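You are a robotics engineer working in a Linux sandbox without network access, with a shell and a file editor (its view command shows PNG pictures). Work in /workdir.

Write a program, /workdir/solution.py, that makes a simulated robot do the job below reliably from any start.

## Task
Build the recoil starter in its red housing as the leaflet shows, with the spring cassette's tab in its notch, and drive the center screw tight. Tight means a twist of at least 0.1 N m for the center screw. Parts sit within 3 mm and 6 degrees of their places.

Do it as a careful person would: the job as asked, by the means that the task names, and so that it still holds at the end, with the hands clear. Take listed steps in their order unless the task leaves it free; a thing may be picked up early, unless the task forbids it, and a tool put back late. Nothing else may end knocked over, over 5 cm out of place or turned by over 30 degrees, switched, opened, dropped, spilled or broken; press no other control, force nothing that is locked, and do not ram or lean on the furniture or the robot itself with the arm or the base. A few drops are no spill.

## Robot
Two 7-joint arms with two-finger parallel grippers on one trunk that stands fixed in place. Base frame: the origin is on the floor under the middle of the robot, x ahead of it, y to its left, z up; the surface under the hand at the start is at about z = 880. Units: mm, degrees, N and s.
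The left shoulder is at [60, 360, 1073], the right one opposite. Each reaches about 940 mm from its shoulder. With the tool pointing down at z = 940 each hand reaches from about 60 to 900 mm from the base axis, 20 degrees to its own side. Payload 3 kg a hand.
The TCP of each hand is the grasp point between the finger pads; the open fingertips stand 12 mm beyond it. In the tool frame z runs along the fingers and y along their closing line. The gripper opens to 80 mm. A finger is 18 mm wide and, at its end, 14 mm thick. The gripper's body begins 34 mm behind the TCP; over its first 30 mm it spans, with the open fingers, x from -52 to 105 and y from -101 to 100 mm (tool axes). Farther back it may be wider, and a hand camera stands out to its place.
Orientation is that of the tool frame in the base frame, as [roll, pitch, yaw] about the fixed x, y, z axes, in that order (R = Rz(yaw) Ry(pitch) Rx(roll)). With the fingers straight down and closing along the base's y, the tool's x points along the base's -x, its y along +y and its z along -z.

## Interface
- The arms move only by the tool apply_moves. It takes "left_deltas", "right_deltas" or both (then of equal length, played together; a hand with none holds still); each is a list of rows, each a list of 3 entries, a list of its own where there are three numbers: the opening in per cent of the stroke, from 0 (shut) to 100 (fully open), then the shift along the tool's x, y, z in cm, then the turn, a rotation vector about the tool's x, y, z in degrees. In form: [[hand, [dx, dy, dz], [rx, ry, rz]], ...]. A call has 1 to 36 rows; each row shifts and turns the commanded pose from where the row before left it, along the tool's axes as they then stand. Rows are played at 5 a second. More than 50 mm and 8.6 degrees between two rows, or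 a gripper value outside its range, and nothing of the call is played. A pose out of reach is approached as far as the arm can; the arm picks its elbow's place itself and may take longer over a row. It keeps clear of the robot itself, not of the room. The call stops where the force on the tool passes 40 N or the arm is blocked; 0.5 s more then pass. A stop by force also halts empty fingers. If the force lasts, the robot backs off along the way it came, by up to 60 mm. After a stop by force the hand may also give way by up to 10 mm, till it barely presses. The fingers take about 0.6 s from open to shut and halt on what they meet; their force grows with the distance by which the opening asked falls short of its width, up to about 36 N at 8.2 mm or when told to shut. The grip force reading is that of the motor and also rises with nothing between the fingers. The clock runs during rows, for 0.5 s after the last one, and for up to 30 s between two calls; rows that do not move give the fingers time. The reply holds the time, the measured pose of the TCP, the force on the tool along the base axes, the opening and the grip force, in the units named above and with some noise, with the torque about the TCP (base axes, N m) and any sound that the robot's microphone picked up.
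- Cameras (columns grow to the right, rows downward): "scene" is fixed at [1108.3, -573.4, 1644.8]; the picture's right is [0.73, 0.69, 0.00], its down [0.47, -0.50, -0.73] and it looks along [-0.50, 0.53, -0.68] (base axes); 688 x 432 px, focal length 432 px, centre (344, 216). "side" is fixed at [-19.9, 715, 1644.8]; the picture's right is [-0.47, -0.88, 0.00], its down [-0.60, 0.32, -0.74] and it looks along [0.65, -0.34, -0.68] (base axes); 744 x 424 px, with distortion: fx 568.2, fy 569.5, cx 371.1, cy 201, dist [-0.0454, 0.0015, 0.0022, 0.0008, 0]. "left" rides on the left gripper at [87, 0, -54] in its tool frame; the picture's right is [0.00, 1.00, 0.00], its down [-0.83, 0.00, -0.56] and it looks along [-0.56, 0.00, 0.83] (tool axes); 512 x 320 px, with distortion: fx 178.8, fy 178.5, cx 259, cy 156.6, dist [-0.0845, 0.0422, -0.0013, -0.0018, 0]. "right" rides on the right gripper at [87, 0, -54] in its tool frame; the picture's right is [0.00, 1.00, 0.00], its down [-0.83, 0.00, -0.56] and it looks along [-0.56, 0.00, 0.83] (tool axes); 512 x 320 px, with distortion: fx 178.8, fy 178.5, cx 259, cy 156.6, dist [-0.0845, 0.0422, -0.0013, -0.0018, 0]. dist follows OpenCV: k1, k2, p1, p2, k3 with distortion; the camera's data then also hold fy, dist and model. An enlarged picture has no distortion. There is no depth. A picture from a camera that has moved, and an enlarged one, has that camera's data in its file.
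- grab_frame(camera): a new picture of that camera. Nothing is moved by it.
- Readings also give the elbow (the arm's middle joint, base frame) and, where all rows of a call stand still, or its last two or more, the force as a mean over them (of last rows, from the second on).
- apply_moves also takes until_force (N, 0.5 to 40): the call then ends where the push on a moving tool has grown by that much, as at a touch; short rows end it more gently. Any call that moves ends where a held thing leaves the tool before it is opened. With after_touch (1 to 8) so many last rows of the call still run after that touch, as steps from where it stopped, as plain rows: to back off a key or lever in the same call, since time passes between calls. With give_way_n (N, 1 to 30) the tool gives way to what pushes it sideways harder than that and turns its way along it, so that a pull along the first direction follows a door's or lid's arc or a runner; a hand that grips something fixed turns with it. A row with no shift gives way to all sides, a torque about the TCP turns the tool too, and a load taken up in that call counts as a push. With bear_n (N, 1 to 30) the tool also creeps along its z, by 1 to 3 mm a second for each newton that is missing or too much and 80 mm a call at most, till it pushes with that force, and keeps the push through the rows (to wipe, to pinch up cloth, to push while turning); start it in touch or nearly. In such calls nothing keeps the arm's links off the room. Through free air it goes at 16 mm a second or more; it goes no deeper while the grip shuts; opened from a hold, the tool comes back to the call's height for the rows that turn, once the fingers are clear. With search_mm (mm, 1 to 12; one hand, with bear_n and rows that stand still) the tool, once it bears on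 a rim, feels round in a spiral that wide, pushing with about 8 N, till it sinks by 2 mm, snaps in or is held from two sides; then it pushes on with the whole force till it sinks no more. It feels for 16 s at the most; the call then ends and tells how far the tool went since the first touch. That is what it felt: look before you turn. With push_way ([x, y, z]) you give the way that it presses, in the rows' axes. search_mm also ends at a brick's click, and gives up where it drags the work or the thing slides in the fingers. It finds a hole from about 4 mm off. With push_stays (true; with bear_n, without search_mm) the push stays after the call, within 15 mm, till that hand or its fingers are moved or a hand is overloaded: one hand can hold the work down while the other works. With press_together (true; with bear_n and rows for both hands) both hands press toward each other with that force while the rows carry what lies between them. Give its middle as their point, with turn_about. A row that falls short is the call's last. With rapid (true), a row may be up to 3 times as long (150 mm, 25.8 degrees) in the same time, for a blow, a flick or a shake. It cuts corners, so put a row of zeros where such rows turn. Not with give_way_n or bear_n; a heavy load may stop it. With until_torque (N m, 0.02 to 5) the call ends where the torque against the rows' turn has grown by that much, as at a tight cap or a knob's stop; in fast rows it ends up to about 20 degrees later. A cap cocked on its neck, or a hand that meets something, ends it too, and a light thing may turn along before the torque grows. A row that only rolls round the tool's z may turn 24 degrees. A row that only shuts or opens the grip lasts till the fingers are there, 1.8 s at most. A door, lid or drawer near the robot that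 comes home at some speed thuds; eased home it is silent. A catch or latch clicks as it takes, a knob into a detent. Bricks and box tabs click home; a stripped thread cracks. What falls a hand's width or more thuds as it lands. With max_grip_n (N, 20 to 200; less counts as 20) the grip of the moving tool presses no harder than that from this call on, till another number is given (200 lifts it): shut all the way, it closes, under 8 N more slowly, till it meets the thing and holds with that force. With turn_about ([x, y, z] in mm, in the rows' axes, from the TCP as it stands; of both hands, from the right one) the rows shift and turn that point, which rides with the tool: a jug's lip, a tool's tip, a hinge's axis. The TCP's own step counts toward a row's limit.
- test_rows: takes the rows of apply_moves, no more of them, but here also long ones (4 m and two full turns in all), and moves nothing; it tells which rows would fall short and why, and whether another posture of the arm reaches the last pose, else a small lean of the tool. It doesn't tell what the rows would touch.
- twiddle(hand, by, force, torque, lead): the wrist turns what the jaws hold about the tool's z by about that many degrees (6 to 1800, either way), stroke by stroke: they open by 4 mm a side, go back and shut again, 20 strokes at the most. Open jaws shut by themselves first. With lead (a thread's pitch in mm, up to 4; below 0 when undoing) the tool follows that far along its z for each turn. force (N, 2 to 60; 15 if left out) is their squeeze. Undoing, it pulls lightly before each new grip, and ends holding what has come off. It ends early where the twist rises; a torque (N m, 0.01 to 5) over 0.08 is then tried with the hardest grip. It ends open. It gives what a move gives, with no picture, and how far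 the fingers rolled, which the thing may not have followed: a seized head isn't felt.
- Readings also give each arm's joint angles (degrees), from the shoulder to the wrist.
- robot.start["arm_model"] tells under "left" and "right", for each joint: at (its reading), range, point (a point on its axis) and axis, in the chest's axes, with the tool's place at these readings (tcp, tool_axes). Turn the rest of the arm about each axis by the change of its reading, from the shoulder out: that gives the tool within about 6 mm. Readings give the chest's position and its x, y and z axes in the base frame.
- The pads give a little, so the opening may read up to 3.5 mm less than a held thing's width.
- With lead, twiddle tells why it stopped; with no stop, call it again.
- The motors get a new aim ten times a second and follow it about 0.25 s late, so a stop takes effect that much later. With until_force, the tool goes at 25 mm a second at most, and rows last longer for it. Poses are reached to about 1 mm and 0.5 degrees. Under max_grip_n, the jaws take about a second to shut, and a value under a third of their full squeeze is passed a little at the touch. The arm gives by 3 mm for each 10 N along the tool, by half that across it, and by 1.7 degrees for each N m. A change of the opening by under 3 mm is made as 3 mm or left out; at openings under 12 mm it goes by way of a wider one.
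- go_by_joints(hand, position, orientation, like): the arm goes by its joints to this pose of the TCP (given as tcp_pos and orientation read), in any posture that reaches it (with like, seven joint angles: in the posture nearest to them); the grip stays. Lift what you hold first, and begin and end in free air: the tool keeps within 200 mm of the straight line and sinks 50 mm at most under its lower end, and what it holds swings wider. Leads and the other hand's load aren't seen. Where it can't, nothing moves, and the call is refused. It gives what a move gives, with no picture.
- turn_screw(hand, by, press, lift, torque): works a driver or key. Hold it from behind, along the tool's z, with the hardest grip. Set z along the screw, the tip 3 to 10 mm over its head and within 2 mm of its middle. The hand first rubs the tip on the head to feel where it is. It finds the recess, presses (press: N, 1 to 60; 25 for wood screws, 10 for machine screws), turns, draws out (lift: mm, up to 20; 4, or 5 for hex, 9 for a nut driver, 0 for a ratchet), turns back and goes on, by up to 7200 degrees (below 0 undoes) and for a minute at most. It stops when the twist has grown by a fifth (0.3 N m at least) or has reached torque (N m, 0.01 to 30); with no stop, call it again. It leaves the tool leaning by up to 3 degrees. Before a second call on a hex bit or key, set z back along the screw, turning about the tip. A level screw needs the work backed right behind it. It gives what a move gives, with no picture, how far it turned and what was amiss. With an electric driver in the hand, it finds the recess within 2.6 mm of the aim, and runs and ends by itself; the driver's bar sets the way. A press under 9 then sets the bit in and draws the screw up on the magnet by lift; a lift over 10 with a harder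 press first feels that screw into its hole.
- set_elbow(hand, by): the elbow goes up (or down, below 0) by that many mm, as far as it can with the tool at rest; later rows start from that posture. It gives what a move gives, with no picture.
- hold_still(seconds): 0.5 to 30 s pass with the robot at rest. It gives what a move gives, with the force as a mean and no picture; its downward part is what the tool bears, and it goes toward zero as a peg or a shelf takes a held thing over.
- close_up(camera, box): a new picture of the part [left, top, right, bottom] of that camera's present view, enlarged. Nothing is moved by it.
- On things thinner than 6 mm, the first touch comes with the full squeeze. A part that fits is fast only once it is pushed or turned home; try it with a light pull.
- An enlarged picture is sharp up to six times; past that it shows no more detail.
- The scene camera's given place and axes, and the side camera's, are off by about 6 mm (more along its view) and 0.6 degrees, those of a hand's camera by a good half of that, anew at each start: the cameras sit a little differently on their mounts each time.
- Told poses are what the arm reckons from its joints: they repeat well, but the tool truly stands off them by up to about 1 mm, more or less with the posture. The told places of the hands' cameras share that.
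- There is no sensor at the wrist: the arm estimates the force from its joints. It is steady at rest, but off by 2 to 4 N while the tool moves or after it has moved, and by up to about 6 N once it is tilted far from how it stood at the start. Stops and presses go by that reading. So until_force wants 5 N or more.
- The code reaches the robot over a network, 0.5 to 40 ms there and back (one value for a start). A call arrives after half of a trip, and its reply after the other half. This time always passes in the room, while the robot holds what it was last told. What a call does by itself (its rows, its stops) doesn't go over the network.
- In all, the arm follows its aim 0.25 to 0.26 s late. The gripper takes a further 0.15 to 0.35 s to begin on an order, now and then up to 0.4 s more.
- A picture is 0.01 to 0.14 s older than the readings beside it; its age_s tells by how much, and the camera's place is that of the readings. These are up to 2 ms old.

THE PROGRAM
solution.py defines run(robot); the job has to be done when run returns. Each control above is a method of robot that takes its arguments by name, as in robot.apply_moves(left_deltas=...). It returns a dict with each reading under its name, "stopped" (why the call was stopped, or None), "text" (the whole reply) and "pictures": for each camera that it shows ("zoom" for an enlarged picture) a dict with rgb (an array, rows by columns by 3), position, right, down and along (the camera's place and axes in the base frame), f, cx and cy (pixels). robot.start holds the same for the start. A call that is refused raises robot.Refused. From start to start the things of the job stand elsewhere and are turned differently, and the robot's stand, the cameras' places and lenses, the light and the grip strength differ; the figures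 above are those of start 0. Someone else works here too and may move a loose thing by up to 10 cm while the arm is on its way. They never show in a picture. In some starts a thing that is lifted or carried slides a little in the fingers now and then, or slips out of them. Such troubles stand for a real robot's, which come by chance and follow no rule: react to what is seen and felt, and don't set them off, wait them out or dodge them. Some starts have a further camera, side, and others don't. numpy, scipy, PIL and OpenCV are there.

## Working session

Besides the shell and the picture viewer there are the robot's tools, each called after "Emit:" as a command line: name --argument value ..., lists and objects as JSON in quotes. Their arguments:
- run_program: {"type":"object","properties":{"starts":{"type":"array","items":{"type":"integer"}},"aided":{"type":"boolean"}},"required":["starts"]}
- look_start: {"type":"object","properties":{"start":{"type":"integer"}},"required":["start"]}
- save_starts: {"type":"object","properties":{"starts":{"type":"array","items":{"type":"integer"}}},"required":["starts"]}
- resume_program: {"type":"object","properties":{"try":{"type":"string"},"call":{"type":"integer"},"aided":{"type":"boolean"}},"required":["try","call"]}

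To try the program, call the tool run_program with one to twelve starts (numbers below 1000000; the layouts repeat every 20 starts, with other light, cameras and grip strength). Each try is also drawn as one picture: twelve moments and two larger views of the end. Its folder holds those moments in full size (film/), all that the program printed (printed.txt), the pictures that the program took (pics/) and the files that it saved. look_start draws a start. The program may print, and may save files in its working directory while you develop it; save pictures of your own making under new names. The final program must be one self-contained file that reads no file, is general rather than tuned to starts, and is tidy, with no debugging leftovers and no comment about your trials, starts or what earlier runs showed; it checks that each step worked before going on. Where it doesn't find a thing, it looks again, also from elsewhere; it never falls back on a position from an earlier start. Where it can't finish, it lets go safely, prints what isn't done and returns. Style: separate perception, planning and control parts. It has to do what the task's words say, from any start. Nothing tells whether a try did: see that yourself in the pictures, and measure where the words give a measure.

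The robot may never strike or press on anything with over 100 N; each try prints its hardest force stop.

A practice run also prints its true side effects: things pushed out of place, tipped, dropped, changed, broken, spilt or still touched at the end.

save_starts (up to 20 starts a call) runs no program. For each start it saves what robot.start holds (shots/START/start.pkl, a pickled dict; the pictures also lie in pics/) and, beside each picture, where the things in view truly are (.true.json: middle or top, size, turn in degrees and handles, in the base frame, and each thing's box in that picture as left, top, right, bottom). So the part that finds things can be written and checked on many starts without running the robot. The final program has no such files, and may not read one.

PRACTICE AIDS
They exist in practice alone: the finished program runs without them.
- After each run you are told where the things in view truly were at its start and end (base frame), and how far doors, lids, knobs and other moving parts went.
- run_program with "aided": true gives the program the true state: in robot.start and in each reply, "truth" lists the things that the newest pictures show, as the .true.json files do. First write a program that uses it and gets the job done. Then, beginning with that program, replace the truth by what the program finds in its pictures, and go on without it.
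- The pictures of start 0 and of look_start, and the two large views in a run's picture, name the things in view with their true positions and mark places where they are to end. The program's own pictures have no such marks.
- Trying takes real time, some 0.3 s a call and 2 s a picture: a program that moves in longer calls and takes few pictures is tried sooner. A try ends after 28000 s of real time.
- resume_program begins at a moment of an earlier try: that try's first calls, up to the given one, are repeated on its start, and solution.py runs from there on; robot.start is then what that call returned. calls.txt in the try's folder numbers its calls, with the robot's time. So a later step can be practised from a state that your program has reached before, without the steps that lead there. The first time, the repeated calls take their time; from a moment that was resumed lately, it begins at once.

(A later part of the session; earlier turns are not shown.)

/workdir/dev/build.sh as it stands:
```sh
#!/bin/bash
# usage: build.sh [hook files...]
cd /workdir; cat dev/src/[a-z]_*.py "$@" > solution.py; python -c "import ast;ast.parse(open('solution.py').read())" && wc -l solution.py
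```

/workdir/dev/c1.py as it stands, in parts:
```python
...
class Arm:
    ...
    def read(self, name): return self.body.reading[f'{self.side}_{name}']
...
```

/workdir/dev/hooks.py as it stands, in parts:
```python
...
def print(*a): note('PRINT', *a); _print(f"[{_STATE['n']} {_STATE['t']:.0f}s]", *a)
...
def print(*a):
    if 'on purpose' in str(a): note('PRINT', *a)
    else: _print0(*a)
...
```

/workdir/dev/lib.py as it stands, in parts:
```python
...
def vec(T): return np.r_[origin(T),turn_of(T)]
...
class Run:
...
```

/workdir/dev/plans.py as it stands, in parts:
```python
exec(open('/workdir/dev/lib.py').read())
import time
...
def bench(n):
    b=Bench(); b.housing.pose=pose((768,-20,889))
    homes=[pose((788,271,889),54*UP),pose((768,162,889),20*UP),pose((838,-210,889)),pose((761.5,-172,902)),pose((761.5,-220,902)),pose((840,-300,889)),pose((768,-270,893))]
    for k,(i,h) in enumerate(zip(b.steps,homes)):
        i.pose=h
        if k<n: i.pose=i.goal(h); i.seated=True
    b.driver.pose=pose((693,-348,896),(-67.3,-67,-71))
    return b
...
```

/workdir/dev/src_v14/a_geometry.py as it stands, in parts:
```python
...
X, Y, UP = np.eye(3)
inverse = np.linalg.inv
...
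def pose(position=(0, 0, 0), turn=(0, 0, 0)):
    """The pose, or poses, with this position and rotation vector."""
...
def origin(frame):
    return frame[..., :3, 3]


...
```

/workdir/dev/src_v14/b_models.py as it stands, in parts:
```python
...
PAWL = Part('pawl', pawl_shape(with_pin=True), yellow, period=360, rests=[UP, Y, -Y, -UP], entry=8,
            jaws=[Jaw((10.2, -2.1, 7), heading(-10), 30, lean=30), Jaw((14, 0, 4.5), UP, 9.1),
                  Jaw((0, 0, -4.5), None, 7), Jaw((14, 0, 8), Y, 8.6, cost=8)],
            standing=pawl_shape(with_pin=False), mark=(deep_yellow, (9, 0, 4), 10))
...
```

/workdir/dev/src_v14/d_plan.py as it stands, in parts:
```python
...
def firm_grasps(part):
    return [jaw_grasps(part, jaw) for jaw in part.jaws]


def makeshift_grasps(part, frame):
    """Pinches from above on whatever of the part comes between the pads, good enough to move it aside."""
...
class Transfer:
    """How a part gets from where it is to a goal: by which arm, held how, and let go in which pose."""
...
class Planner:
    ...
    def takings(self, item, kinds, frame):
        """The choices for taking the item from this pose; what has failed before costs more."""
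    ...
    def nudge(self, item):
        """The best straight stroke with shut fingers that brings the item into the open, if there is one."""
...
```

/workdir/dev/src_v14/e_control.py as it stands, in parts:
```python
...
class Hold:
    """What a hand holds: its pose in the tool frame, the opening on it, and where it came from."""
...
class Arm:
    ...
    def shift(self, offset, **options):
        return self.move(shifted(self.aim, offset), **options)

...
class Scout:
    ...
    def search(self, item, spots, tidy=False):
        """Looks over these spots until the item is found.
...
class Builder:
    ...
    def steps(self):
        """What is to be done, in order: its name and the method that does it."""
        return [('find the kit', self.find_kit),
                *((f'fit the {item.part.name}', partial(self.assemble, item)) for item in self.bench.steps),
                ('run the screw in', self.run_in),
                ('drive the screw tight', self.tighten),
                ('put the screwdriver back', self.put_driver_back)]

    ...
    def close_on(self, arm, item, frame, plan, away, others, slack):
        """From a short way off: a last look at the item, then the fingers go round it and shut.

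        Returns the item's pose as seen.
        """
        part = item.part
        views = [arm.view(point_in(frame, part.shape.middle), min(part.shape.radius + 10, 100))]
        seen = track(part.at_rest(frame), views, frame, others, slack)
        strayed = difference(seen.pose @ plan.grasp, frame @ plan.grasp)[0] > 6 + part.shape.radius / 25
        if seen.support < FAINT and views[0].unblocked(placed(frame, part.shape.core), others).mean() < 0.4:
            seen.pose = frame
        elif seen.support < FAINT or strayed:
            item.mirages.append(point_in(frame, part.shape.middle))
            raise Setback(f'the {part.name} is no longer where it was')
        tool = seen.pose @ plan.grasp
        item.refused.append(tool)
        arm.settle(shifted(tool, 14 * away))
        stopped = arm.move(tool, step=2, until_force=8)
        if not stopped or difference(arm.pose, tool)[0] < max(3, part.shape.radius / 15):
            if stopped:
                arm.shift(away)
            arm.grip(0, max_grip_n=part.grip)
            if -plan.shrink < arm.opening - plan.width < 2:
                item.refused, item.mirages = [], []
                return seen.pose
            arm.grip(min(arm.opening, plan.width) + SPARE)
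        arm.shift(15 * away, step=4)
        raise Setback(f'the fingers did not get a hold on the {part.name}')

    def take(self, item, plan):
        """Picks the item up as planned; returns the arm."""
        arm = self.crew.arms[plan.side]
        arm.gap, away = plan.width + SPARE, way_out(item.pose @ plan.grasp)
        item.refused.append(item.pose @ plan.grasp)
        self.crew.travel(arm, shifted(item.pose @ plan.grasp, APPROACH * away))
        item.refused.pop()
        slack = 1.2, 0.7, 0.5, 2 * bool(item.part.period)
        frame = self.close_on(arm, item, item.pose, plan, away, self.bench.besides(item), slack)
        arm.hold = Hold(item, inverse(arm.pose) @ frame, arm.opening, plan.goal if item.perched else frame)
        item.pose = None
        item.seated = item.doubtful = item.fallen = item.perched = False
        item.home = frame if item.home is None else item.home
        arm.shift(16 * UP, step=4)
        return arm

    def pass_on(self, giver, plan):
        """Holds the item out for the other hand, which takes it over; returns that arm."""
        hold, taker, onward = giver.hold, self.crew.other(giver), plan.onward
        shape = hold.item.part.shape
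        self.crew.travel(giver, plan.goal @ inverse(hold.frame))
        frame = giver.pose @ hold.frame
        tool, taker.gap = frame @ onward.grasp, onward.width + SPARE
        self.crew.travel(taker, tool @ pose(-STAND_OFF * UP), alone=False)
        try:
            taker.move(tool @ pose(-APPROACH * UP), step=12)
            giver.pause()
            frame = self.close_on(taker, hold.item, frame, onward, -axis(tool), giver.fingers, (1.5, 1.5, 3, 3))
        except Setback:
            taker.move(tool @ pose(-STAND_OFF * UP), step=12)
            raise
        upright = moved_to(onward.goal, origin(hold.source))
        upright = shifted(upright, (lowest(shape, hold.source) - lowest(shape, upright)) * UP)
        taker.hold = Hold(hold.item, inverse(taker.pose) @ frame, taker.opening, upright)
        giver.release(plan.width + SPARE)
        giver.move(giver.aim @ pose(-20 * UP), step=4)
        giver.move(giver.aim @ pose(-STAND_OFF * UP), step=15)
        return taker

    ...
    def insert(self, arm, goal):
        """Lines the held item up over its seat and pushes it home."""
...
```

View /tmp/m.png

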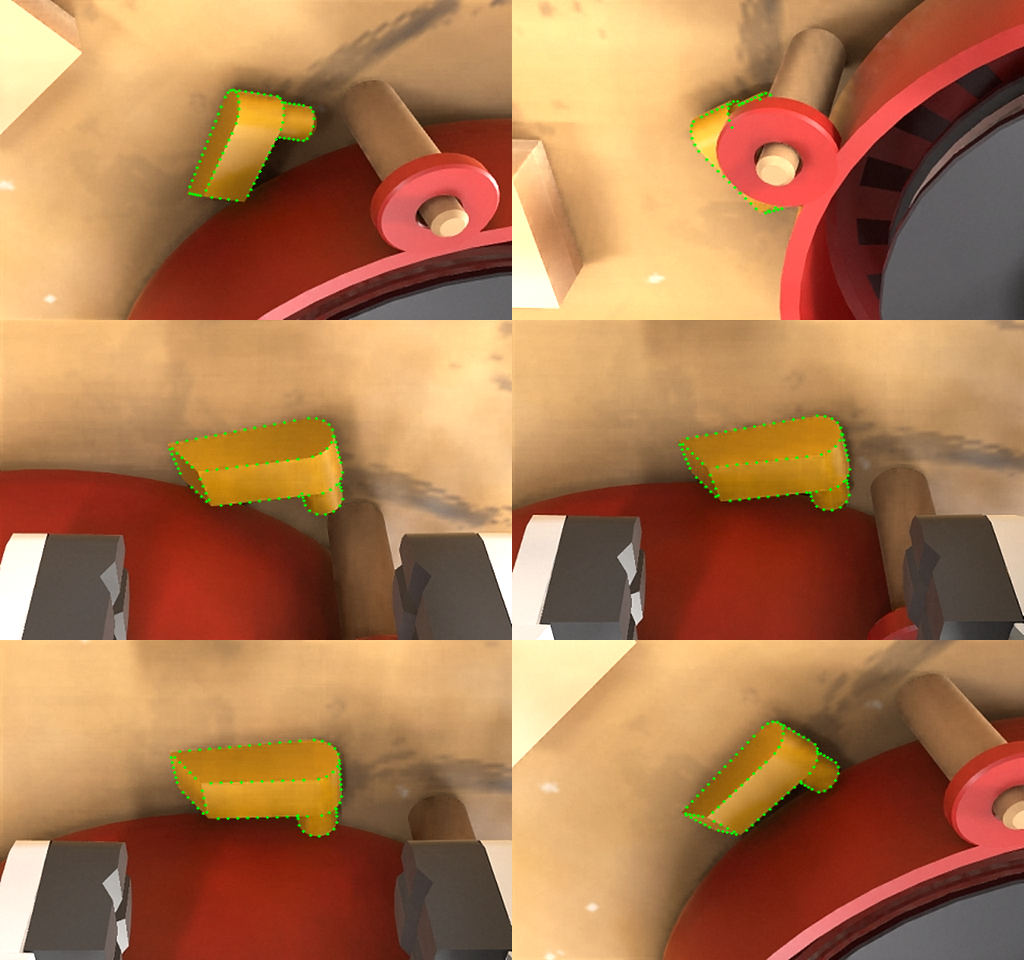

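```bash
cd /workdir; sed -n '1,22p;160,445p' dev/src/d_plan.py
```

```text
# ---------------------------------------------------------------------------
# Planning: what is where, and which poses the hands take
# ---------------------------------------------------------------------------

TABLE_HEIGHT = 880.0
LOOKOUT_HEIGHT = 158.0   # of the fingertips over the board, for searching
CLEAR_HEIGHT = 80.0      # over the board, an empty hand passes all of the kit
SIDE_ROOM = 280.0        # a looking hand keeps within this to either side of the housing, and so over the board
CROSSING = 150.0         # a hand goes this far into the other one's half at most
SPARE = 8.0              # the open fingers are this much wider than what they take
APPROACH = 28.0          # from this far off a grasp gets its last look
STAND_OFF = 110.0        # from this far off a hand goes straight to the other one
STROKE = 96.0            # the driver's turn at one go
DRIVING_HAND = 'right'   # a clockwise stroke begins on this hand's own side, which leaves the other room to look
TIGHT = 0.35             # the twist that the screw is seen to bear in the end
LEANS = [*range(-180, -30, 10), *range(-30, 30, 5), *range(30, 180, 10)]
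PAD_SPOTS = lattice((0, -3, 3, -6, 6), (2.5, 4, 5.5, 8))  # off the pad's middle line, and back from its tip


@dataclass(eq=False)
                   for shape, other in self.besides(item) if shape is item.part.shape)

    def share_out_pawls(self):
        """The pawl nearer to the housing goes in first."""
        poses = sorted((pawl.pose for pawl in self.pawls),
                       key=lambda frame: np.inf if frame is None else difference(frame, self.housing.pose)[0])
        for pawl, frame in zip(self.pawls, poses):
            pawl.pose = frame

    def besides(self, *left_out):
        """The shapes and poses of the known things, but for these."""
        return [(item.part.shape, item.pose) for item in self.items if item.pose is not None and item not in left_out]

    def update_assembly(self, item, frame):
        """Takes a new pose of one seated thing; the others shift with it."""
        shift = origin(frame) - origin(item.pose)
        for other in self.items:
            if other.seated:
                other.pose = shifted(other.pose, shift)
        item.pose = frame

    def move_board(self, change):
        """The board has slid, and all that is on it with it."""
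        for item in self.items:
            item.pose, item.home = (None if old is None else change @ old for old in (item.pose, item.home))
            item.mirages = []


class Reach:
    """What one arm can reach, from the robot's own model of it."""

    def __init__(self, start, side):
        model = start['arm_model'][side]
        joints, pointing = np.array(model['point']), np.array(model['tool_axes'])[2]
        wrist = joints[4] - model['tcp']
        self.shoulder = np.array(start['chest position']) + joints[0] @ np.array(start['chest axes'])
        self.side = np.sign(joints[0][1])
        self.span = length(joints[3] - joints[0]) + length(joints[4] - joints[3])
        self.wrist_back, self.wrist_aside = abs(wrist @ pointing), length(np.cross(wrist, pointing))
        self.sense = np.sign(np.dot(model['axis'][6], pointing))
        self.limits = model['range'][6]

    def _flange(self, position, pointing):
        """From the shoulder to the back of the hand, and its direction across the hand."""
        arm = position - self.wrist_back * pointing - self.shoulder
        return arm, unit(arm - np.sum(arm * pointing, -1, keepdims=True) * pointing)

    def margin(self, tools):
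        """How much farther the arm could stretch."""
        arm, outward = self._flange(origin(tools), axis(tools))
        return self.span - length(arm - self.wrist_aside * outward)

    def twist(self, tools):
        """About what the last joint reads."""
        outward = self._flange(origin(tools), axis(tools))[1]
        across = np.einsum('...i,...ij->...j', outward, tools[..., :3, :3]) * [-1, 1, 0]
        return wrapped(self.sense * azimuth(across), np.mean(self.limits))

    def can_twist(self, tools):
        twist = self.twist(tools)
        return (twist > self.limits[0] + 2) & (twist < self.limits[1] - 2)

    def tool(self, position, pointing, twist):
        outward = self._flange(position, pointing)[1]
        x = -heading(self.sense * twist)[:2] @ [outward, np.cross(pointing, outward)]
        frame = pose(position)
        frame[:3, :3] = np.column_stack([x, np.cross(pointing, x), pointing])
        return frame

    def strain(self, tools, rise=0.0):
        """A cost of holding the tool so and of rising from there; infinite out of reach."""
        margin = np.minimum(self.margin(tools), self.margin(shifted(tools, rise * UP)))
        cost = (np.maximum(14 - margin, 0) / 8) ** 2 + (self.twist(tools) / 130) ** 2
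        own_side = origin(tools)[..., 1] * self.side > -CROSSING
        return np.where((margin > 2) & own_side & self.can_twist(tools), cost, np.inf)

    def within(self, tool, margin=3):
        """The tool pose, drawn toward the shoulder until it is in reach."""
        while self.margin(tool) < margin:
            tool = shifted(tool, unit(self.shoulder - origin(tool)) * [2, 2, 0])
        return tool

    def viewpoint(self, point, height, aside, turn):
        """A tool pose at this height from which the camera sees the point clear of the fingers."""
        yaw = azimuth(point - self.shoulder) + turn
        position = np.array([*point[:2], height]) + heading(yaw + 90) * aside
        return self.within(pointing_down(position, yaw - aside / 3))

    def route(self, start, end, floor, load):
        """Poses from start to end on which the hand and its load stay above the floor and the wrist unwinds."""
        points = np.vstack([finger_points(FULL_OPENING), PALM_POINTS, load])
        twists = self.twist(start), self.twist(end)
        count = 1 + int(max(difference(start, end)[0] / 60, abs(twists[1] - twists[0]) / 24,
                            angle_between(axis(start), axis(end)) / 12))
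        route = []
        for share in np.linspace(0, 1, count + 1):
            position, pointing, twist = ((1 - share) * a + share * b for a, b in
                                         ((origin(start), origin(end)), (axis(start), axis(end)), twists))
            tool = self.tool(position, unit(pointing), twist)
            tool = shifted(tool, max(0, floor - placed(tool, points)[:, 2].min()) * UP)
            route.append(self.within(tool, 20 if 0 < share < 1 else 3))
        return route + [end]


def clearance(tools, points, things, floor=-np.inf):
    """For each tool pose, the least gap of its points."""
    batches = (tools[first:first + 200] for first in range(0, len(tools), 200))
    return np.concatenate([[], *(gaps(placed(batch, points), things, floor).min(1) for batch in batches)])


def way_out(tools):
    """The steepest way up that leads along the pads."""
    closing = tools[..., :3, 1]
    return unit(UP - closing[..., 2:] * closing)


def crowding(first, second, widths):
    """For pairs of grasps on one part, a cost of the hands being so near each other; infinite if they touch."""
    costs = 0
    for relative, (own, other) in ((inverse(first) @ second, widths), (inverse(second) @ first, widths[::-1])):
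        hand = [(PALM, np.eye(4)), (finger_shape(own), FINGER_AXES)]
        fingers = clearance(relative, np.vstack([finger_points(other), finger_points(other + SPARE)]), hand)
        palm = clearance(relative, PALM_POINTS, hand)
        costs += np.where((fingers > 1) & (palm > 6), (np.maximum(4 - fingers, 0) / 1.4) ** 2, np.inf)
    return costs


class Grasps:
    """Grasps of one width on a part: a table of tool poses in the part's frame, and what each costs.

    If they go all round, each row is the one before it, turned on about the part's axis.
    """

    def __init__(self, part, width, tools, costs, all_round=False):
        self.width, self.tools, self.costs, self.all_round = width, tools, costs, all_round
        itself = [(part.shape, np.eye(4))]
        self.fingers, self.palm = (clearance(tools.reshape(-1, 4, 4), points, itself).reshape(tools.shape[:2])
                                   for points in (finger_points(width + 6), PALM_POINTS))

    def costs_at(self, frame, things, floor, spare, steepest, wanted):
        """A cost for each wanted grasp with the part in this pose; infinite where the hand has no room."""
        tools = frame @ self.tools
        tilts = angle_between(axis(tools), -UP)
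        fingers, palm = np.where(wanted & (tilts <= steepest), self.fingers, 0), self.palm.copy()
        shut, opened = finger_points(self.width), finger_points(self.width + spare)
        for room, points, height in ((fingers, opened, 0), (palm, PALM_POINTS, 0),
                                     (fingers, shut, 0), (fingers, opened, 12)):
            can = (fingers > 0.2) & (palm > 4)
            raised = shifted(tools[can], height * way_out(tools[can]))
            room[can] = np.minimum(room[can], clearance(raised, points, things, floor))
        overhang = (tools[..., 0, :3] @ PALM_POINTS.T).max(-1)
        cramped = ((np.maximum(3 - fingers, 0) / 1.4) ** 2 + ((10 - palm) / 4) ** 2
                   + (np.maximum(overhang - 60, 0) / 50) ** 2)
        return np.where((fingers > 0.2) & (palm > 4), self.costs + (tilts / 12) ** 2 + cramped, np.inf)


@cache
def jaw_grasps(part, jaw):
    """All grasps by one jaw of a part."""
    closings = heading(np.arange(0, 360, 15)) if jaw.direction is None else np.outer((1, -1), jaw.direction)
    pointing = X if abs(closings[0, 2]) > 0.9 else -UP
    square = pose(np.tile(jaw.point, (len(closings), 1)))
    square[:, :3, :3] = np.stack(np.broadcast_arrays(np.cross(closings, pointing), closings, pointing), -1)
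    lean, offset, depth = np.array([(lean, *spot) for lean in LEANS if abs(lean) <= jaw.lean for spot in PAD_SPOTS]).T
    tools = square[:, None] @ pose(turn=np.outer(lean, Y)) @ pose(np.outer(offset, X) + np.outer(depth - FINGERTIP, UP))
    costs = jaw.cost + ((8 - depth) / 3.5) ** 2 + (offset / 3.5) ** 2
    return Grasps(part, jaw.width, tools, costs, jaw.direction is None)


def firm_grasps(part):
    return [jaw_grasps(part, jaw) for jaw in part.jaws]


def makeshift_grasps(part, frame):
    """Pinches from above on whatever of the part comes between the pads, good enough to move it aside."""
    leans = pose(turn=[lean for lean in lattice(*[range(-45, 46, 15)] * 2, (0,)) if length(lean) < 48])
    turns = inverse(frame) @ (leans[:, None] @ pointing_down(0 * UP, np.arange(0, 360, 15))).reshape(-1, 4, 4)
    turns = moved_to(turns, part.shape.middle)
    body = placed(inverse(turns), part.shape.hull)
    x, y, z = np.moveaxis(body, -1, 0).copy()
    found = []
    for offset, depth in lattice(np.linspace(-1, 1, 11) * (part.shape.radius + 2), (3.5, 5.5, 8, 12, 18, 24)):
        aside = np.abs(x - offset)
        tip = np.min(z, 1, where=aside < 8.7, initial=1e3) + depth
        rim, ends, spots, slips = np.maximum(aside - 8.7, z - tip[:, None]), [], [], []
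        for across in (y, -y):
            ends.append(np.max(across, 1, where=rim < 0, initial=-1e3))
            slips.append(ends[-1] - np.max(across, 1, where=rim < -1.5, initial=-2e3))
            touching = (rim < 0) & (across > ends[-1][:, None] - 0.8)
            spots.append(np.einsum('ij,ijk->ik', touching, body) / (touching.sum(1)[:, None] + 1e-9))
        tools = turns @ pose(np.column_stack([offset + 0 * tip, (ends[0] - ends[1]) / 2, tip - FINGERTIP]))
        costs = (12 + (angle_between(spots[0] - spots[1], Y) / 10) ** 2 + 10 * np.max(slips, 0) ** 2
                 + (offset / 15) ** 2 + 12 / depth)
        found.append((tools, costs, np.ceil((ends[0] + ends[1]) / 3) * 3))
    tools, costs, widths = map(np.concatenate, zip(*found))
    good = (costs < 60) & (widths > 3) & (widths <= FULL_OPENING - SPARE)
    return [Grasps(part, width, tools[None, good & (widths == width)], costs[good & (widths == width)])
            for width in np.unique(widths[good])]


@dataclass
class Choice:
    """What some grasps cost one arm, with the part in one pose; a round part may be spun for them."""
    side: str
    grasps: Grasps
    costs: np.ndarray
    spins: np.ndarray

    @property
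    def possible(self):
        return np.isfinite(self.costs)


@dataclass
class Transfer:
    """How a part gets from where it is to a goal: by which arm, held how, and let go in which pose."""
    side: str
    grasp: np.ndarray
    width: float
    goal: np.ndarray
    cost: float
    onward: object = None  # how the other hand goes on with it from that goal
    shrink: float = 4      # by how much the fingers may shut farther than the width
    press: float = 0       # of a nudge: how far the fingers go on down after a touch


def cheapest(options):
    return min((option for option in options if np.isfinite(option.cost)), key=lambda option: option.cost, default=None)


class Planner:
    def __init__(self, start, bench):
        self.bench = bench
        self.reach = {side: Reach(start, side) for side in ('left', 'right')}

    def nearer_arm(self, point):
        return min(self.reach, key=lambda side: length(point - self.reach[side].shoulder))

    def beyond(self, point, room):
        """By how much the point lies farther to the left, or below 0 to the right, than this from the housing."""
        aside = point[1] - (0 if self.bench.housing.pose is None else origin(self.bench.housing.pose)[1])
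        return aside - np.clip(aside, -room, room)

    def in_reach(self, part, frame):
        """Whether a hand, leaning outward if it must, may get to the part in this pose."""
        point = point_in(frame, part.shape.middle)
        margin = max(reach.margin(pointing_down(point)) for reach in self.reach.values())
        return point[0] > 300 and abs(self.beyond(point, SIDE_ROOM)) < 170 and margin + part.shape.radius / 2 > -35

    @property
    def straight_ahead(self):
        return np.mean([reach.shoulder + 0.9 * reach.span * X for reach in self.reach.values()], 0)

    @property
    def open_spot(self):
        """A place on the table, before the board, where both hands have room."""
        return np.array([origin(self.bench.housing.pose)[0] - 225, self.straight_ahead[1], self.bench.table])

    def free_spot(self, item):
        """The place by the open spot where no other thing lies."""
        spots, room = self.open_spot + np.outer((0, 1, -1, 2, -2), 80 * Y), 60
        for other in self.bench.items:
            if other is not item and other.pose is not None:
                room = np.minimum(room, length(spots - other.middle) - other.part.shape.radius)
        return spots[np.argmax(room)]

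    def parking(self, side):
        reach = self.reach[side]
        return pointing_down([reach.shoulder[0] + 470, reach.shoulder[1] - reach.side * 50, self.bench.level + 200])

    def retreat(self, side):
        """A place farther back and higher up than the parking place."""
        return shifted(self.parking(side), [-120, self.reach[side].side * 30, 130])

    def waiting(self, side, tool, load):
        """Where a loaded hand in this pose goes out of the way: low over the bare table."""
        reach = self.reach[side]
        place = np.array([reach.shoulder[0] + 420, reach.side * 240, origin(tool)[2]])
        tool = reach.tool(place, axis(tool), reach.twist(tool))
        return shifted(tool, (self.bench.level + 15 - placed(tool, np.vstack([load, PALM_POINTS]))[:, 2].min()) * UP)

    def intrudes(self, side, tool):
        """Whether a hand in this pose is far into the other one's half."""
        return bool(np.min(placed(tool, PALM_POINTS)[:, 1] * self.reach[side].side) < -200)

    def lookouts(self, centre):
```

```bash
cd /workdir; sed -n '459,680p' dev/src/d_plan.py; . dev/ev.sh; ev 069_start156 385 560 | grep "FETCHED\|measure_bit\|PRINT\|TAKEN\|grip\|STROKE\|!\|screwdriver" | cut -c1-200
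```

```text
            local = inverse(housing) @ tool
            hidden = WALL.hides(placed(inverse(housing), around), point_in(local, CAMERA_PLACE))
            handy = tool is tools[0] or reach.can_twist(tool) and placed(local, PALM_POINTS)[:, 0].max() < 130
            if hidden.sum() < 2 and handy:
                return tool
        return tools[0]

    def obstacles(self, item):
        return self.bench.besides(item) + self.bench.fixtures(BOARD, RACKS, KEEP_OUT)

    def floor_under(self, item, frame):
        return min(self.bench.level, lowest(item.part.at_rest(frame), frame))

    def choices(self, item, grasps, frame, spare, steepest, rise, wanted=True):
        """For each arm that can, what it costs to hold the item by these grasps in this pose and to rise from there."""
        strains = {side: reach.strain(frame @ grasps.tools, rise) for side, reach in self.reach.items()}
        wanted = wanted & np.isfinite(list(strains.values())).any(0)
        costs = grasps.costs_at(frame, self.obstacles(item), self.floor_under(item, frame), spare, steepest, wanted)
        choices = [Choice(side, grasps, costs + strain, np.zeros(costs.shape)) for side, strain in strains.items()]
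        return [choice for choice in choices if choice.possible.any()]

    def takings(self, item, kinds, frame):
        """The choices for taking the item from this pose; what has failed before costs more."""
        rise = max(APPROACH, item.seated * (item.part.entry + 10))
        choices = [choice for grasps in kinds for choice in self.choices(item, grasps, frame, SPARE, 48, rise)]
        for choice, tool in itertools.product(choices, item.refused):
            distance, angle = difference(tool, (frame @ choice.grasps.tools).reshape(-1, 4, 4))
            choice.costs += 6 * np.exp(-(distance / 4) ** 2 - (angle / 25) ** 2).reshape(choice.costs.shape)
        return choices

    def leavings(self, item, goal, steepest):
        """The choices for leaving the item at the goal."""
        rise = max(self.bench.top + 8 - lowest(item.part.shape, goal), 15)
        choices = [choice for grasps in firm_grasps(item.part)
                   for choice in self.choices(item, grasps, goal, 5, steepest, rise)]
        for choice in choices:
            if item.part.period == 0 and choice.grasps.all_round:
                costs = choice.costs
                choice.spins = (costs.argmin(0) - np.arange(len(costs))[:, None]) * 360 / len(costs)
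                choice.costs = np.broadcast_to(costs.min(0), costs.shape)
        return choices

    @staticmethod
    def transfer(takings, leavings, goal):
        """The best way for one hand to bring an item to the goal, if there is one."""
        options = []
        for taking, leaving in itertools.product(takings, leavings):
            if (taking.side, taking.grasps) == (leaving.side, leaving.grasps):
                costs, grasps = taking.costs + leaving.costs, taking.grasps
                best = np.unravel_index(costs.argmin(), costs.shape)
                end = goal @ spun(leaving.spins[best])
                options.append(Transfer(taking.side, grasps.tools[best], grasps.width, end, costs[best]))
        return cheapest(options)

    def meeting(self, grasps):
        """The best pose for a part that both hands hold by these grasps, over the open spot, and its cost."""
        across = swing(axis(grasps['right']) - axis(grasps['left']), Y)
        frames = pose(self.open_spot * [1, 1, 0], np.outer(np.arange(0, 360, 10), Y)) @ pose(turn=across)
        depths = np.min([placed(frames @ grasp, PALM_POINTS)[..., 2].min(1) for grasp in grasps.values()], 0)
        frames = shifted(frames, np.outer(self.bench.level + 30 - np.minimum(depths, -30), UP))
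        costs = -depths / 50
        for side, grasp in grasps.items():
            reach, tools = self.reach[side], frames @ grasp
            costs += reach.strain(tools) + (angle_between(axis(tools), -UP) / 40) ** 2
            costs += ((reach.twist(tools) - np.mean(reach.limits)) / 110) ** 6
        return frames[costs.argmin()], costs.min()

    def relay(self, takings, leavings, goal):
        """The best way for one hand to take an item and pass it to the other, if there is one."""
        options = []
        for first, second in itertools.product(takings, leavings):
            if first.side == second.side:
                continue
            gives, takes = first.grasps.tools[first.possible], second.grasps.tools[second.possible]
            costs = first.costs[first.possible][:, None] + second.costs[second.possible]
            costs[axis(gives) @ axis(takes).T > -0.25] = np.inf
            i, k = np.divmod(np.argsort(costs, axis=None)[:min(4000, np.isfinite(costs).sum())], len(takes))
            costs = costs[i, k] + crowding(gives[i], takes[k], (first.grasps.width, second.grasps.width))
            for best in np.argsort(costs)[:min(40, np.isfinite(costs).sum())]:
                give, take, spin = gives[i[best]], takes[k[best]], second.spins[second.possible][k[best]]
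                frame, cost = self.meeting({first.side: give, second.side: take})
                options.append(Transfer(first.side, give, first.grasps.width, frame, cost + costs[best],
                                        Transfer(second.side, take, second.grasps.width, goal @ spun(spin), 0)))
        return cheapest(options)

    def delivery(self, item):
        """How the item gets to its seat: by one hand if that is easy, else from hand to hand."""
        goal = item.goal(item.pose)
        choices = self.takings(item, firm_grasps(item.part), item.pose), self.leavings(item, goal, 30)
        direct = self.transfer(*choices, goal)
        return direct if direct and direct.cost < 35 else self.relay(*choices, goal) or direct

    def homing(self, item):
        """The best way for one hand to lay the item back where it came from, if there is one."""
        takings = self.takings(item, firm_grasps(item.part), item.pose)
        return self.transfer(takings, self.leavings(item, item.home, 48), item.home)

    def removal(self, item):
        """The best way to lay the item on the open spot so that it comes to rest there, if there is one."""
        part, spot, options = item.part, self.free_spot(item), []
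        takings = self.takings(item, firm_grasps(part) + makeshift_grasps(part, item.pose), item.pose)
        limit = min((taking.costs.min() for taking in takings), default=0) + 25
        turns = [(0 * UP, 60)]
        for (rank, rest), tilt in itertools.product(enumerate(part.bare_rests), (0, 15, 30)):
            turn = swing(item.pose[:3, :3] @ rest, UP)
            turns.append((turn - unit(turn) * min(tilt, length(turn)), 5 * rank + tilt / 3))
        for (turn, drawback), yaw in itertools.product(turns, range(30, 360, 60)):
            frame = spun(yaw) @ pose(turn=turn) @ item.pose
            goal = shifted(frame, spot - [*point_in(frame, part.shape.middle)[:2], lowest(part.shape, frame)])
            if part is DRIVER and self.driving(goal) is None:
                drawback += 50
            for taking in (taking for taking in takings if taking.costs.min() < limit):
                leavings = self.choices(item, taking.grasps, goal, 5, 48, 50, taking.costs < limit)
                option = self.transfer([taking], leavings, goal)
                if option:
                    options.append(replace(option, cost=option.cost + drawback, shrink=option.width - 2.5))
        return cheapest(options)

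    @staticmethod
    def nudge_starts(item, bearing):
        """Where shut fingers stand to push the item this way, or to drag it by its top: tool pose, press and cost."""
        body, way, tips = placed(item.pose, item.part.shape.hull), heading(bearing), finger_points(0)
        crest = body[body[:, 2] > body[:, 2].max() - 1.5].mean(0)
        for yaw in bearing + np.arange(0, 360, 90):
            for aside, height in itertools.product((0, -5, 5, -10, 10), (1.5, 6)):
                place = [*item.middle[:2], body[:, 2].min() + FINGERTIP + height] + aside * heading(bearing + 90)
                tool = pointing_down(place, yaw)
                behind = (body @ way).min() - (placed(tool, tips[tips[:, 2] > 0]) @ way).max() - 2
                yield shifted(tool, behind * way), -1, (aside / 3) ** 2 + 2 * height
            for ahead, lean in itertools.product((1, 5, 9), (0, 10, 16)):
                tool = pointing_down(crest + ahead * way - 4 * UP, yaw, lean) @ pose(-FINGERTIP * UP)
                yield tool, 1.5, 15 + ahead + lean / 2

    def nudge(self, item):
        """The best straight stroke with shut fingers that brings the item into the open, if there is one."""
        things, pitfalls = self.obstacles(item), [(REEL_GAP, self.bench.housing.pose)] if self.bench.reel.seated else []
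        body, hand = placed(item.pose, item.part.shape.hull[::5]), np.vstack([finger_points(0), PALM_POINTS])
        surroundings = item.middle + np.vstack([heading(np.arange(0, 360, 20)) * radius for radius in range(12, 48, 5)])
        runs, options = np.arange(0, 81, 4), []
        for bearing in range(0, 360, 15):
            shifts = pose(np.outer(runs, heading(bearing)))
            blocked = np.mean(gaps(placed(shifts, body), things + pitfalls) < -1, 1)
            cramped = np.mean(gaps(placed(shifts, surroundings), things) < 0, 1)
            drawback = (400 * np.maximum.accumulate(blocked) + 100 * (blocked + cramped) + runs / 60
                        + length(item.middle + origin(shifts) - self.open_spot) / 15)
            for tool, press, cost in self.nudge_starts(item, bearing):
                clear = clearance(shifts @ tool, hand, things, self.bench.table) > 0.8
                cost += sum(10 * np.exp(-(difference(tool, tried)[0] / 6) ** 2) for tried in item.nudged)
                for side, reach in self.reach.items() if clear[0] else ():
                    costs = np.maximum.accumulate(np.where(clear, reach.strain(shifts @ tool, 20), np.inf))
                    costs += np.maximum(20 - reach.margin(shifts @ pointing_down(item.middle)), 0) / 4
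                    costs = np.where(runs > 10, costs + drawback + cost, np.inf)
                    goal = shifts[costs.argmin()] @ item.pose
                    options.append(Transfer(side, inverse(item.pose) @ tool, 0, goal, costs.min(), press=press))
        return cheapest(options)

    def over_screw(self, side):
        """The upright tool pose whose fingertips go round the screw's head."""
        head = point_in(self.bench.screw.pose, (HEAD_UNDERSIDE + 1.3) * UP)
        return pointing_down(head + FINGERTIP * UP, azimuth(head - self.reach[side].shoulder))

    def driving(self, frame):
        """The best way to take the driver from this pose and stand it on the screw, at the start of a stroke."""
        head, reach = point_in(self.bench.screw.pose, HEAD_TOP * UP), self.reach[DRIVING_HAND]
        for taking in self.takings(self.bench.driver, [jaw_grasps(DRIVER, DRIVING_JAW)], frame):
            if taking.side == DRIVING_HAND:
                grasp = taking.grasps.tools[np.unravel_index(taking.costs.argmin(), taking.costs.shape)]
                goal = pose(head) @ spun(azimuth(head - reach.shoulder) + 15 + STROKE / 2 - azimuth(axis(grasp)))
                cost = taking.costs.min() + reach.strain(goal @ spun([0, -STROKE]) @ grasp, 20).sum()
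                return cheapest([Transfer(taking.side, grasp, DRIVING_JAW.width, goal, cost)])
        return None

    def side_views(self, side, point):
        """Two tool poses from which a hand sees a point that the other hand stands over."""
        reach = self.reach[side]
        bearings = azimuth(reach.shoulder - point) - reach.side * np.array([15, 52])
        return [reach.within(pointing_down(point + heading(bearing) * away + 80 * UP, bearing + 180, 12))
                for bearing, away in zip(bearings, (160, 190))]
[385 668s] ! twiddle ['fingers rolled: 288.0', 'strokes: 5', 'stopped: it turns too hard, or the strokes slip, at about 0.19 N m']
[396 679s] #85 identify screwdriver examine sup 0.71 [692.6, -349.6, 895.9, -67.6, -66.8, -71.2] d [-0.3 0. -0. -0. 0. -0.2] 0.5s
[399 685s] #86 track screwdriver close_on sup 0.92 [693.5, -349.5, 895.8, -67.6, -66.9, -71.0] d [ 0.9 0.1 -0.2 -0.1 -0. 0.2] 0.1s
[408 695s] grip 33.0 27.2
[409 697s] TAKEN screwdriver right [ 21. 38. 5. 86. -37. 78. -49.] tilt 87.0
[409 697s] FETCHED ('right', 32.5, [5.0, -0.0, 168.3, -163.1, 0.0, 76.1], 'cost', 13.7, 'goal', [769.2, -20.9, 952.1, -0.0, -0.0, -91.4], 'twist', np.float64(-69.0))
[415 709s] #91 track screwdriver measure_bit sup 0.64 [770.0, -5.6, 966.4, 4.2, 2.5, -91.3] d [ 0.5 15.2 0.6 4.4 -1.2 0. ] 0.1s
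[423 716s] #96 track screwdriver measure_bit sup 0.85 [769.8, -22.0, 955.9, -1.6, -1.4, -91.3] d [ 0.6 -1.3 -1. -1.7 0.1 0. ] 0.1s
[433 726s] #101 track screwdriver measure_bit sup 0.78 [768.7, -18.7, 957.5, 0.9, 1.3, -91.4] d [-0.6 2.3 -0.2 1.4 0.2 -0. ] 0.1s
[439 731s] #106 track screwdriver measure_bit sup 0.75 [768.8, -21.2, 956.9, -0.4, 0.4, -91.4] d [-0.4 -0.2 0.2 -0.2 0.6 0. ] 0.1s
[444 736s] PRINT Trying again: the screwdriver has slid too far in the fingers.
[452 751s] ! apply_moves ["touch row 9
[465 766s] #108 identify screwdriver examine sup 0.74 [694.5, -350.8, 892.3, -66.6, -65.3, -72.3] d [ 0.9 -1.1 -6.4 2. 0. -0.5] 1.8s
[468 773s] #109 track screwdriver close_on sup 0.86 [694.9, -350.6, 892.7, -66.6, -65.5, -72.1] d [ 0.4 0.2 0.4 -0.2 -0. 0.2] 0.1s
[477 784s] grip 32.8 26.3
[478 785s] TAKEN screwdriver right [ 19. 38. 6. 85. -36. 77. -49.] tilt 85.0
[478 785s] FETCHED ('right', 32.5, [3.1, -0.0, 170.6, -163.1, 0.0, 76.1], 'cost', 11.7, 'goal', [769.2, -20.9, 952.1, -0.0, -0.0, -91.4], 'twist', np.float64(-69.0))
[484 797s] #114 track screwdriver measure_bit sup 0.79 [770.3, -1.7, 966.2, 1.8, 3.0, -91.5] d [ 0.3 19.5 0.5 3.2 1. -0. ] 0.1s
[494 807s] #119 track screwdriver measure_bit sup 0.75 [769.3, -20.3, 956.8, -0.2, 0.5, -91.6] d [-0.4 1. -0.4 0.1 0.6 0. ] 0.1s
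[500 813s] PRINT Trying again: the screwdriver has slid too far in the fingers.
[503 821s] ! apply_moves ['stopped in row 20 (right hand): the held thing left the tool; the commanded pose is now the measured one']
[513 833s] guess screwdriver 137 [([805.0, 19.0, 914.0], 47, 0.7), ([704.0, -345.0, 889.0], 87, 0.67), ([785.0, -7.0, 919.0], 45, 0.63)] 3.3s
[517 840s] #121 identify screwdriver examine sup 0.20 [821.5, -7.7, 940.9, 16.7, -45.7, 37.8] d [ 16.8 -27. 27.2 78.2 77.7 -105.2] 4.3s
[521 849s] #122 identify screwdriver examine sup 0.72 [704.6, -345.3, 887.0, -63.0, -66.6, -69.4] d [ 0.6 -0.4 -2.1 2.6 0.1 1. ] 1.5s
[524 859s] #123 track screwdriver close_on sup 0.87 [703.2, -343.9, 888.7, -63.4, -66.4, -69.7] d [-1.4 1.4 1.7 -0.1 0. -0.5] 0.1s
[530 866s] grip 32.8 27.2
[531 868s] TAKEN screwdriver right [ 18. 36. 7. 88. -37. 75. -51.] tilt 85.0
[531 868s] FETCHED ('right', 32.5, [10.0, -0.0, 168.5, -163.1, 0.0, 76.1], 'cost', 16.1, 'goal', [769.2, -20.9, 952.1, -0.0, -0.0, -91.4], 'twist', np.float64(-70.0))
[537 880s] #128 track screwdriver measure_bit sup 0.67 [769.7, -24.5, 969.1, -0.2, -0.3, -91.3] d [ 0.2 -4.2 2.1 -0.4 0.2 -0. ] 0.1s
[547 889s] #133 track screwdriver measure_bit sup 0.78 [770.1, -20.3, 957.8, 0.7, -0.2, -91.3] d [ 0.4 0.6 0.6 0.3 -0.3 0. ] 0.1s
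[552 896s] ! apply_moves ["touch row 12
```

```bash
cd /workdir; grep -l "slid too far" runs/*/printed.txt; python - <<'EOF'
import glob,re,numpy as np
rows=[]
for f in sorted(glob.glob('/workdir/runs/0[3-6][0-9]_start*/events.txt')):
    L=open(f).read().split('\n')
    for i,l in enumerate(L):
        if 'FETCHED' in l and 'right' in l:
            for j in range(i+1,min(i+12,len(L))):
                m=re.search(r'track screwdriver measure_bit sup ([\d.]+) .* d \[(.*?)\]',L[j])
                if m:
                    d=np.array(m[2].split(),float)
                    nxt=[x for x in L[j:] if 'PRINT' in x][:1]
                    if np.linalg.norm(d[:3])>9: rows.append((f.split('/')[3],d,nxt[0][-60:] if nxt else ''))
                    break
for r in rows: print(*r)
EOF
```

```text
runs/064_start8/printed.txt
runs/067_start147/printed.txt
runs/069_start156/printed.txt
040_start36 [ 1.1  9.   1.1  2.8 -0.4 -0. ] 484 779s] PRINT The starter is built and its screw is tight.
047_start37 [-1.  11.8 -1.  -1.  -2.   0. ] 444 731s] PRINT The starter is built and its screw is tight.
047_start41 [-2.6 11.9  0.2  0.5 -0.1 -0. ] 575 946s] PRINT The starter is built and its screw is tight.
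054_start124 [ -1.1 -12.3   0.4  -1.3   1.   -0. ] [1764 2859s] PRINT built
063_start84 [13.6  9.4 -7.8  0.  -2.9 -0. ] NT Trying again: the screwdriver slipped out of the fingers.
063_start85 [ 0.6 20.3  4.1  1.   0.1  0. ] 531 868s] PRINT The starter is built and its screw is tight.
064_start8 [-1.6 23.8  3.7  2.2  0.1 -0. ] ying again: the screwdriver has slid too far in the fingers.
065_start10 [-1.  10.6  2.   0.6  0.1 -0. ] [694 1114s] PRINT Trying again: (dropped on purpose).
066_start12 [-3.2  9.4  2.  -1.1 -0.3 -0. ] [411 707s] PRINT Trying again: (dropped on purpose).
066_start14 [ 1.2  9.3 -0.4 -1.  -2.1  0. ] [572 980s] PRINT Trying again: (dropped on purpose).
067_start141 [-1.7  9.3 -0.5  1.1  0.4  0. ] 487 808s] PRINT The starter is built and its screw is tight.
067_start147 [ 1.5 20.3 -1.2  3.2  0.  -0. ] ying again: the screwdriver has slid too far in the fingers.
068_start159 [ 0.2 11.4  2.1  4.  -0.4 -0. ] 520 965s] PRINT The starter is built and its screw is tight.
069_start156 [ 0.5 15.2  0.6  4.4 -1.2  0. ] ying again: the screwdriver has slid too far in the fingers.
069_start156 [ 0.3 19.5  0.5  3.2  1.  -0. ] ying again: the screwdriver has slid too far in the fingers.
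069_start164 [-0.  11.6  1.   3.5  1.4  0. ] 472 783s] PRINT The starter is built and its screw is tight.
```

```bash
cd /workdir; cat > /tmp/ed.py <<'EOF'
import sys; sys.path.insert(0,'/workdir/dev'); from edit import *
sub('e','''                item.refused, item.mirages = [], []
                return seen.pose
''','''                item.mirages = []
                return seen.pose
''')
sub('e','''        """Picks the item up as planned; returns the arm."""
''','''        """Picks the item up as planned; returns the arm.  The grasp counts as refused till it has proved itself."""
''')
sub('e','''        arm.shift(16 * UP, step=4)
        return arm
''','''        arm.shift(16 * UP, step=4)
        if arm.opening > plan.width - Transfer.shrink:
            item.refused = []
        return arm
''')
sub('e','''        taker.hold = Hold(hold.item, inverse(taker.pose) @ frame, taker.opening, upright)
''','''        taker.hold, hold.item.refused = Hold(hold.item, inverse(taker.pose) @ frame, taker.opening, upright), []
''')
EOF
python /tmp/ed.py; head -30 dev/plans.py | cut -c1-200; cat runs/069_start166/calls.txt | sed -n '222,230p' | cut -c1-120; head -c 600 dev/resume.py
```

```text
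exec(open('/workdir/dev/lib.py').read())
import time
start=pickle.load(open('shots/0/start.pkl','rb'))
def bench(n):
    b=Bench(); b.housing.pose=pose((768,-20,889))
    homes=[pose((788,271,889),54*UP),pose((768,162,889),20*UP),pose((838,-210,889)),pose((761.5,-172,902)),pose((761.5,-220,902)),pose((840,-300,889)),pose((768,-270,893))]
    for k,(i,h) in enumerate(zip(b.steps,homes)):
        i.pose=h
        if k<n: i.pose=i.goal(h); i.seated=True
    b.driver.pose=pose((693,-348,896),(-67.3,-67,-71))
    return b
def lie(part,rest,xy,yaw,z=889):
    T=spun(yaw)@pose(turn=swing(unit(rest),UP)); return unspun(part,shifted(T,np.array([*xy,z])-[*point_in(T,part.mark[1])[:2],lowest(part.shape,T)]))
if __name__=='__main__':
  for n,rest,xy,yaw in [(2,UP,(838,-210),0),(3,Y,(755,-117),0),(3,-Y,(810,-150),100),(4,-UP,(730,-150),50),(6,X+.17*UP,(810,-200),30),(6,X+.17*UP,(730,-250),120),(6,-UP,(810,-200),0),(2,X,(830,-170),2
    b=bench(n); P=Planner(start,b); it=b.steps[n]; it.pose=lie(it.part,rest,xy,yaw)
    t=time.time(); p=P.delivery(it); print(it.part.name,rest,xy,'%.1fs'%(time.time()-t))
    if p is None: print('   NONE'); continue
    tilt=lambda T: angle_between(axis(T),-UP).round()
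    print('   ',p.side,p.width,'cost %.1f'%p.cost,'tilt',tilt(it.pose@p.grasp),'twist',P.reach[p.side].twist(it.pose@p.grasp).round(),P.reach[p.side].twist(p.goal@p.grasp).round(),'tcp',origin(p.grasp
    if p.onward:
        o=p.onward; print('   ',o.side,o.width,'tilt',tilt(o.goal@o.grasp),'twist',P.reach[o.side].twist(p.goal@o.grasp).round(),P.reach[o.side].twist(o.goal@o.grasp).round(),'tcp',origin(o.grasp),axi
222 316.6 s apply_moves
223 318.5 s apply_moves
224 320.5 s apply_moves
225 321.6 s apply_moves
226 323.9 s apply_moves
227 325.2 s apply_moves
228 326.3 s apply_moves
229 329.4 s apply_moves
230 329.4 s close_up

def _shim(robot):
    robot.start.setdefault('arm_model', {'left': {'at': [18.69, -1.62, 4.9, 103.55, 0.19, 78.13, 23.4], 'range': [[-164.0, 164.0], [-99.0, 99.0], [-164.0, 164.0], [6.0, 174.0], [-164.0, 164.0], [-33.0, 179.0], [-209.0, 119.0]], 'point': [[60.0, 360.0, 0.0], [60.0, 360.0, 0.0], [51.5, 362.9, 315.9], [127.1, 329.9, 318.2], [487.1, 172.7, 319.5], [487.1, 172.7, 319.5], [567.6, 137.5, 212.4]], 'axis': [[0.0, 0.0, -1.0], [0.3204, 0.9473, 0.0], [0.0268, -0.0091, -0.9996], [0.4001, 0.9165, 0.0024], [-0.8969, 0.391, 0.2068], [0.3995, 0.9167, -0.0008], [0.0013, 0.0003, 1.0]], 'slides
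```

```bash
cd /workdir; cat > /tmp/a.py <<'EOF'
__name__='x'; exec(open('/workdir/dev/plans.py').read())
r=Run('069_start166')
for k in (40,52,62,82,112):
    f=r.fits[k]; b=bench(3); P=Planner(start,b); it=b.steps[3]; it.pose=f['pose']; it.home=pose((761.5,-172,902))
    t=time.time(); p=P.nudge(it)
    print(vec(it.pose), None if p is None else (p.side,origin(it.pose@p.grasp),origin(p.goal)-origin(it.pose),p.press,p.cost),'%.1fs'%(time.time()-t))
    G=makeshift_grasps(PAWL,it.pose); T=P.takings(it,firm_grasps(PAWL)+G,it.pose)
    print('   ',[(t.side,float(t.grasps.width),round(float(t.costs.min()),1),round(float(np.broadcast_to(t.grasps.costs,t.costs.shape).flat[t.costs.argmin()]),1)) for t in T])
EOF
OMP_NUM_THREADS=1 python /tmp/a.py; sed -n '/^def housing_shape/,/^def cassette_shape/p' dev/src/b_models.py; grep -n "^WALL" dev/src/b_models.py
```

```text
[ 740.74 -105.82  892.64   87.53   24.14   22.1 ] ('right', array([ 742.65, -109.73,  904.43]), array([-77.27, -20.71,   0.  ]), 1.5, np.float64(81.49484214366507)) 12.6s
    [('right', 12.0, 31.6, 26.7), ('right', 15.0, 25.6, 20.7), ('right', 18.0, 47.7, 43.2), ('right', 21.0, 64.4, 59.7), ('right', 30.0, 20.8, 14.2)]
[ 742.52 -100.13  892.8    89.54   10.75   10.18] ('right', array([ 749.22, -109.41,  904.62]), array([  0., -28.,   0.]), 1.5, np.float64(68.83366079688747)) 11.8s
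    []
[ 751.38 -101.09  893.27   89.85    6.22    4.89] ('right', array([ 794.03, -102.68,  906.25]), array([-73.41, -19.67,   0.  ]), -1, np.float64(42.297490141519006)) 12.6s
    [('right', 24.0, 24.9, 22.6), ('right', 27.0, 24.8, 23.2), ('right', 30.0, 20.2, 16.9)]
[ 763.66 -103.32  893.66   89.72    9.03    8.42] ('right', array([805.22, -99.28, 902.3 ]), array([-77.27, -20.71,   0.  ]), -1, np.float64(28.34970966436454)) 12.4s
    [('right', 6.0, 48.3, 41.4), ('right', 24.0, 23.3, 20.9), ('right', 27.0, 27.8, 26.3), ('right', 30.0, 16.4, 14.1)]
[ 784.72 -102.49  894.     90.02   -0.17   -1.73] ('right', array([ 790.48, -107.16,  905.99]), array([ 18.  , -31.18,   0.  ]), 1.5, np.float64(39.899591858467105)) 12.0s
    [('right', 6.0, 67.2, 59.7), ('right', 9.0, 52.9, 50.4), ('right', 15.0, 60.2, 55.5), ('right', 18.0, 45.5, 40.4), ('right', 21.0, 52.1, 48.6), ('right', 24.0, 35.3, 32.5), ('right', 27.0, 25.0, 22.9), ('right', 30.0, 16.0, 14.2)]
def housing_shape():
    """The origin is under the post, on the board; the notch faces -x."""
    post = Round(7.9, 5, 47)
    pull = Prism((heading(60) * [[98], [113], [113], [98]] + heading(150) * [[-35], [-35], [35], [35]])[:, :2], 5, 32)
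    solids = [*RIM.solids, Round(74.9, 0, 5), Round(32.5, 5, 8.85, 28.6), post, Round(5, 46, 51.8), pull]
    edges = [RIM.edges, circle(4.3, 52.15, 16), circle(3.05, 52.15, 12, (-1, 1)),
             circle(28.56, 8.85, 24, (-1, 1), arc=(-165, 165)), circle(32.5, 8.85, 24, arc=(-165, 165))]
    for angle in range(0, 360, 15):
        edges += [line(*(heading(angle + side) * [[41.96], [64.91]] + 5.45 * UP), 2) for side in (-3.24, 3.24)]
        edges += [circle(radius, 5.45, 1, (0, 1), arc=(angle - 1, angle + 1)) for radius in (41.96, 64.91)]
    return Shape(solids, edges, [(post, 8)])


def cassette_shape():
57:WALL = Round(74.9, 5, 33.9, 71.2)
```

```bash
cd /workdir; awk 'length>120' dev/src/*; dev/build.sh dev/hooks.py; python -c "import ast;ast.parse(open('solution.py').read())"
```

```text
2580 solution.py
```

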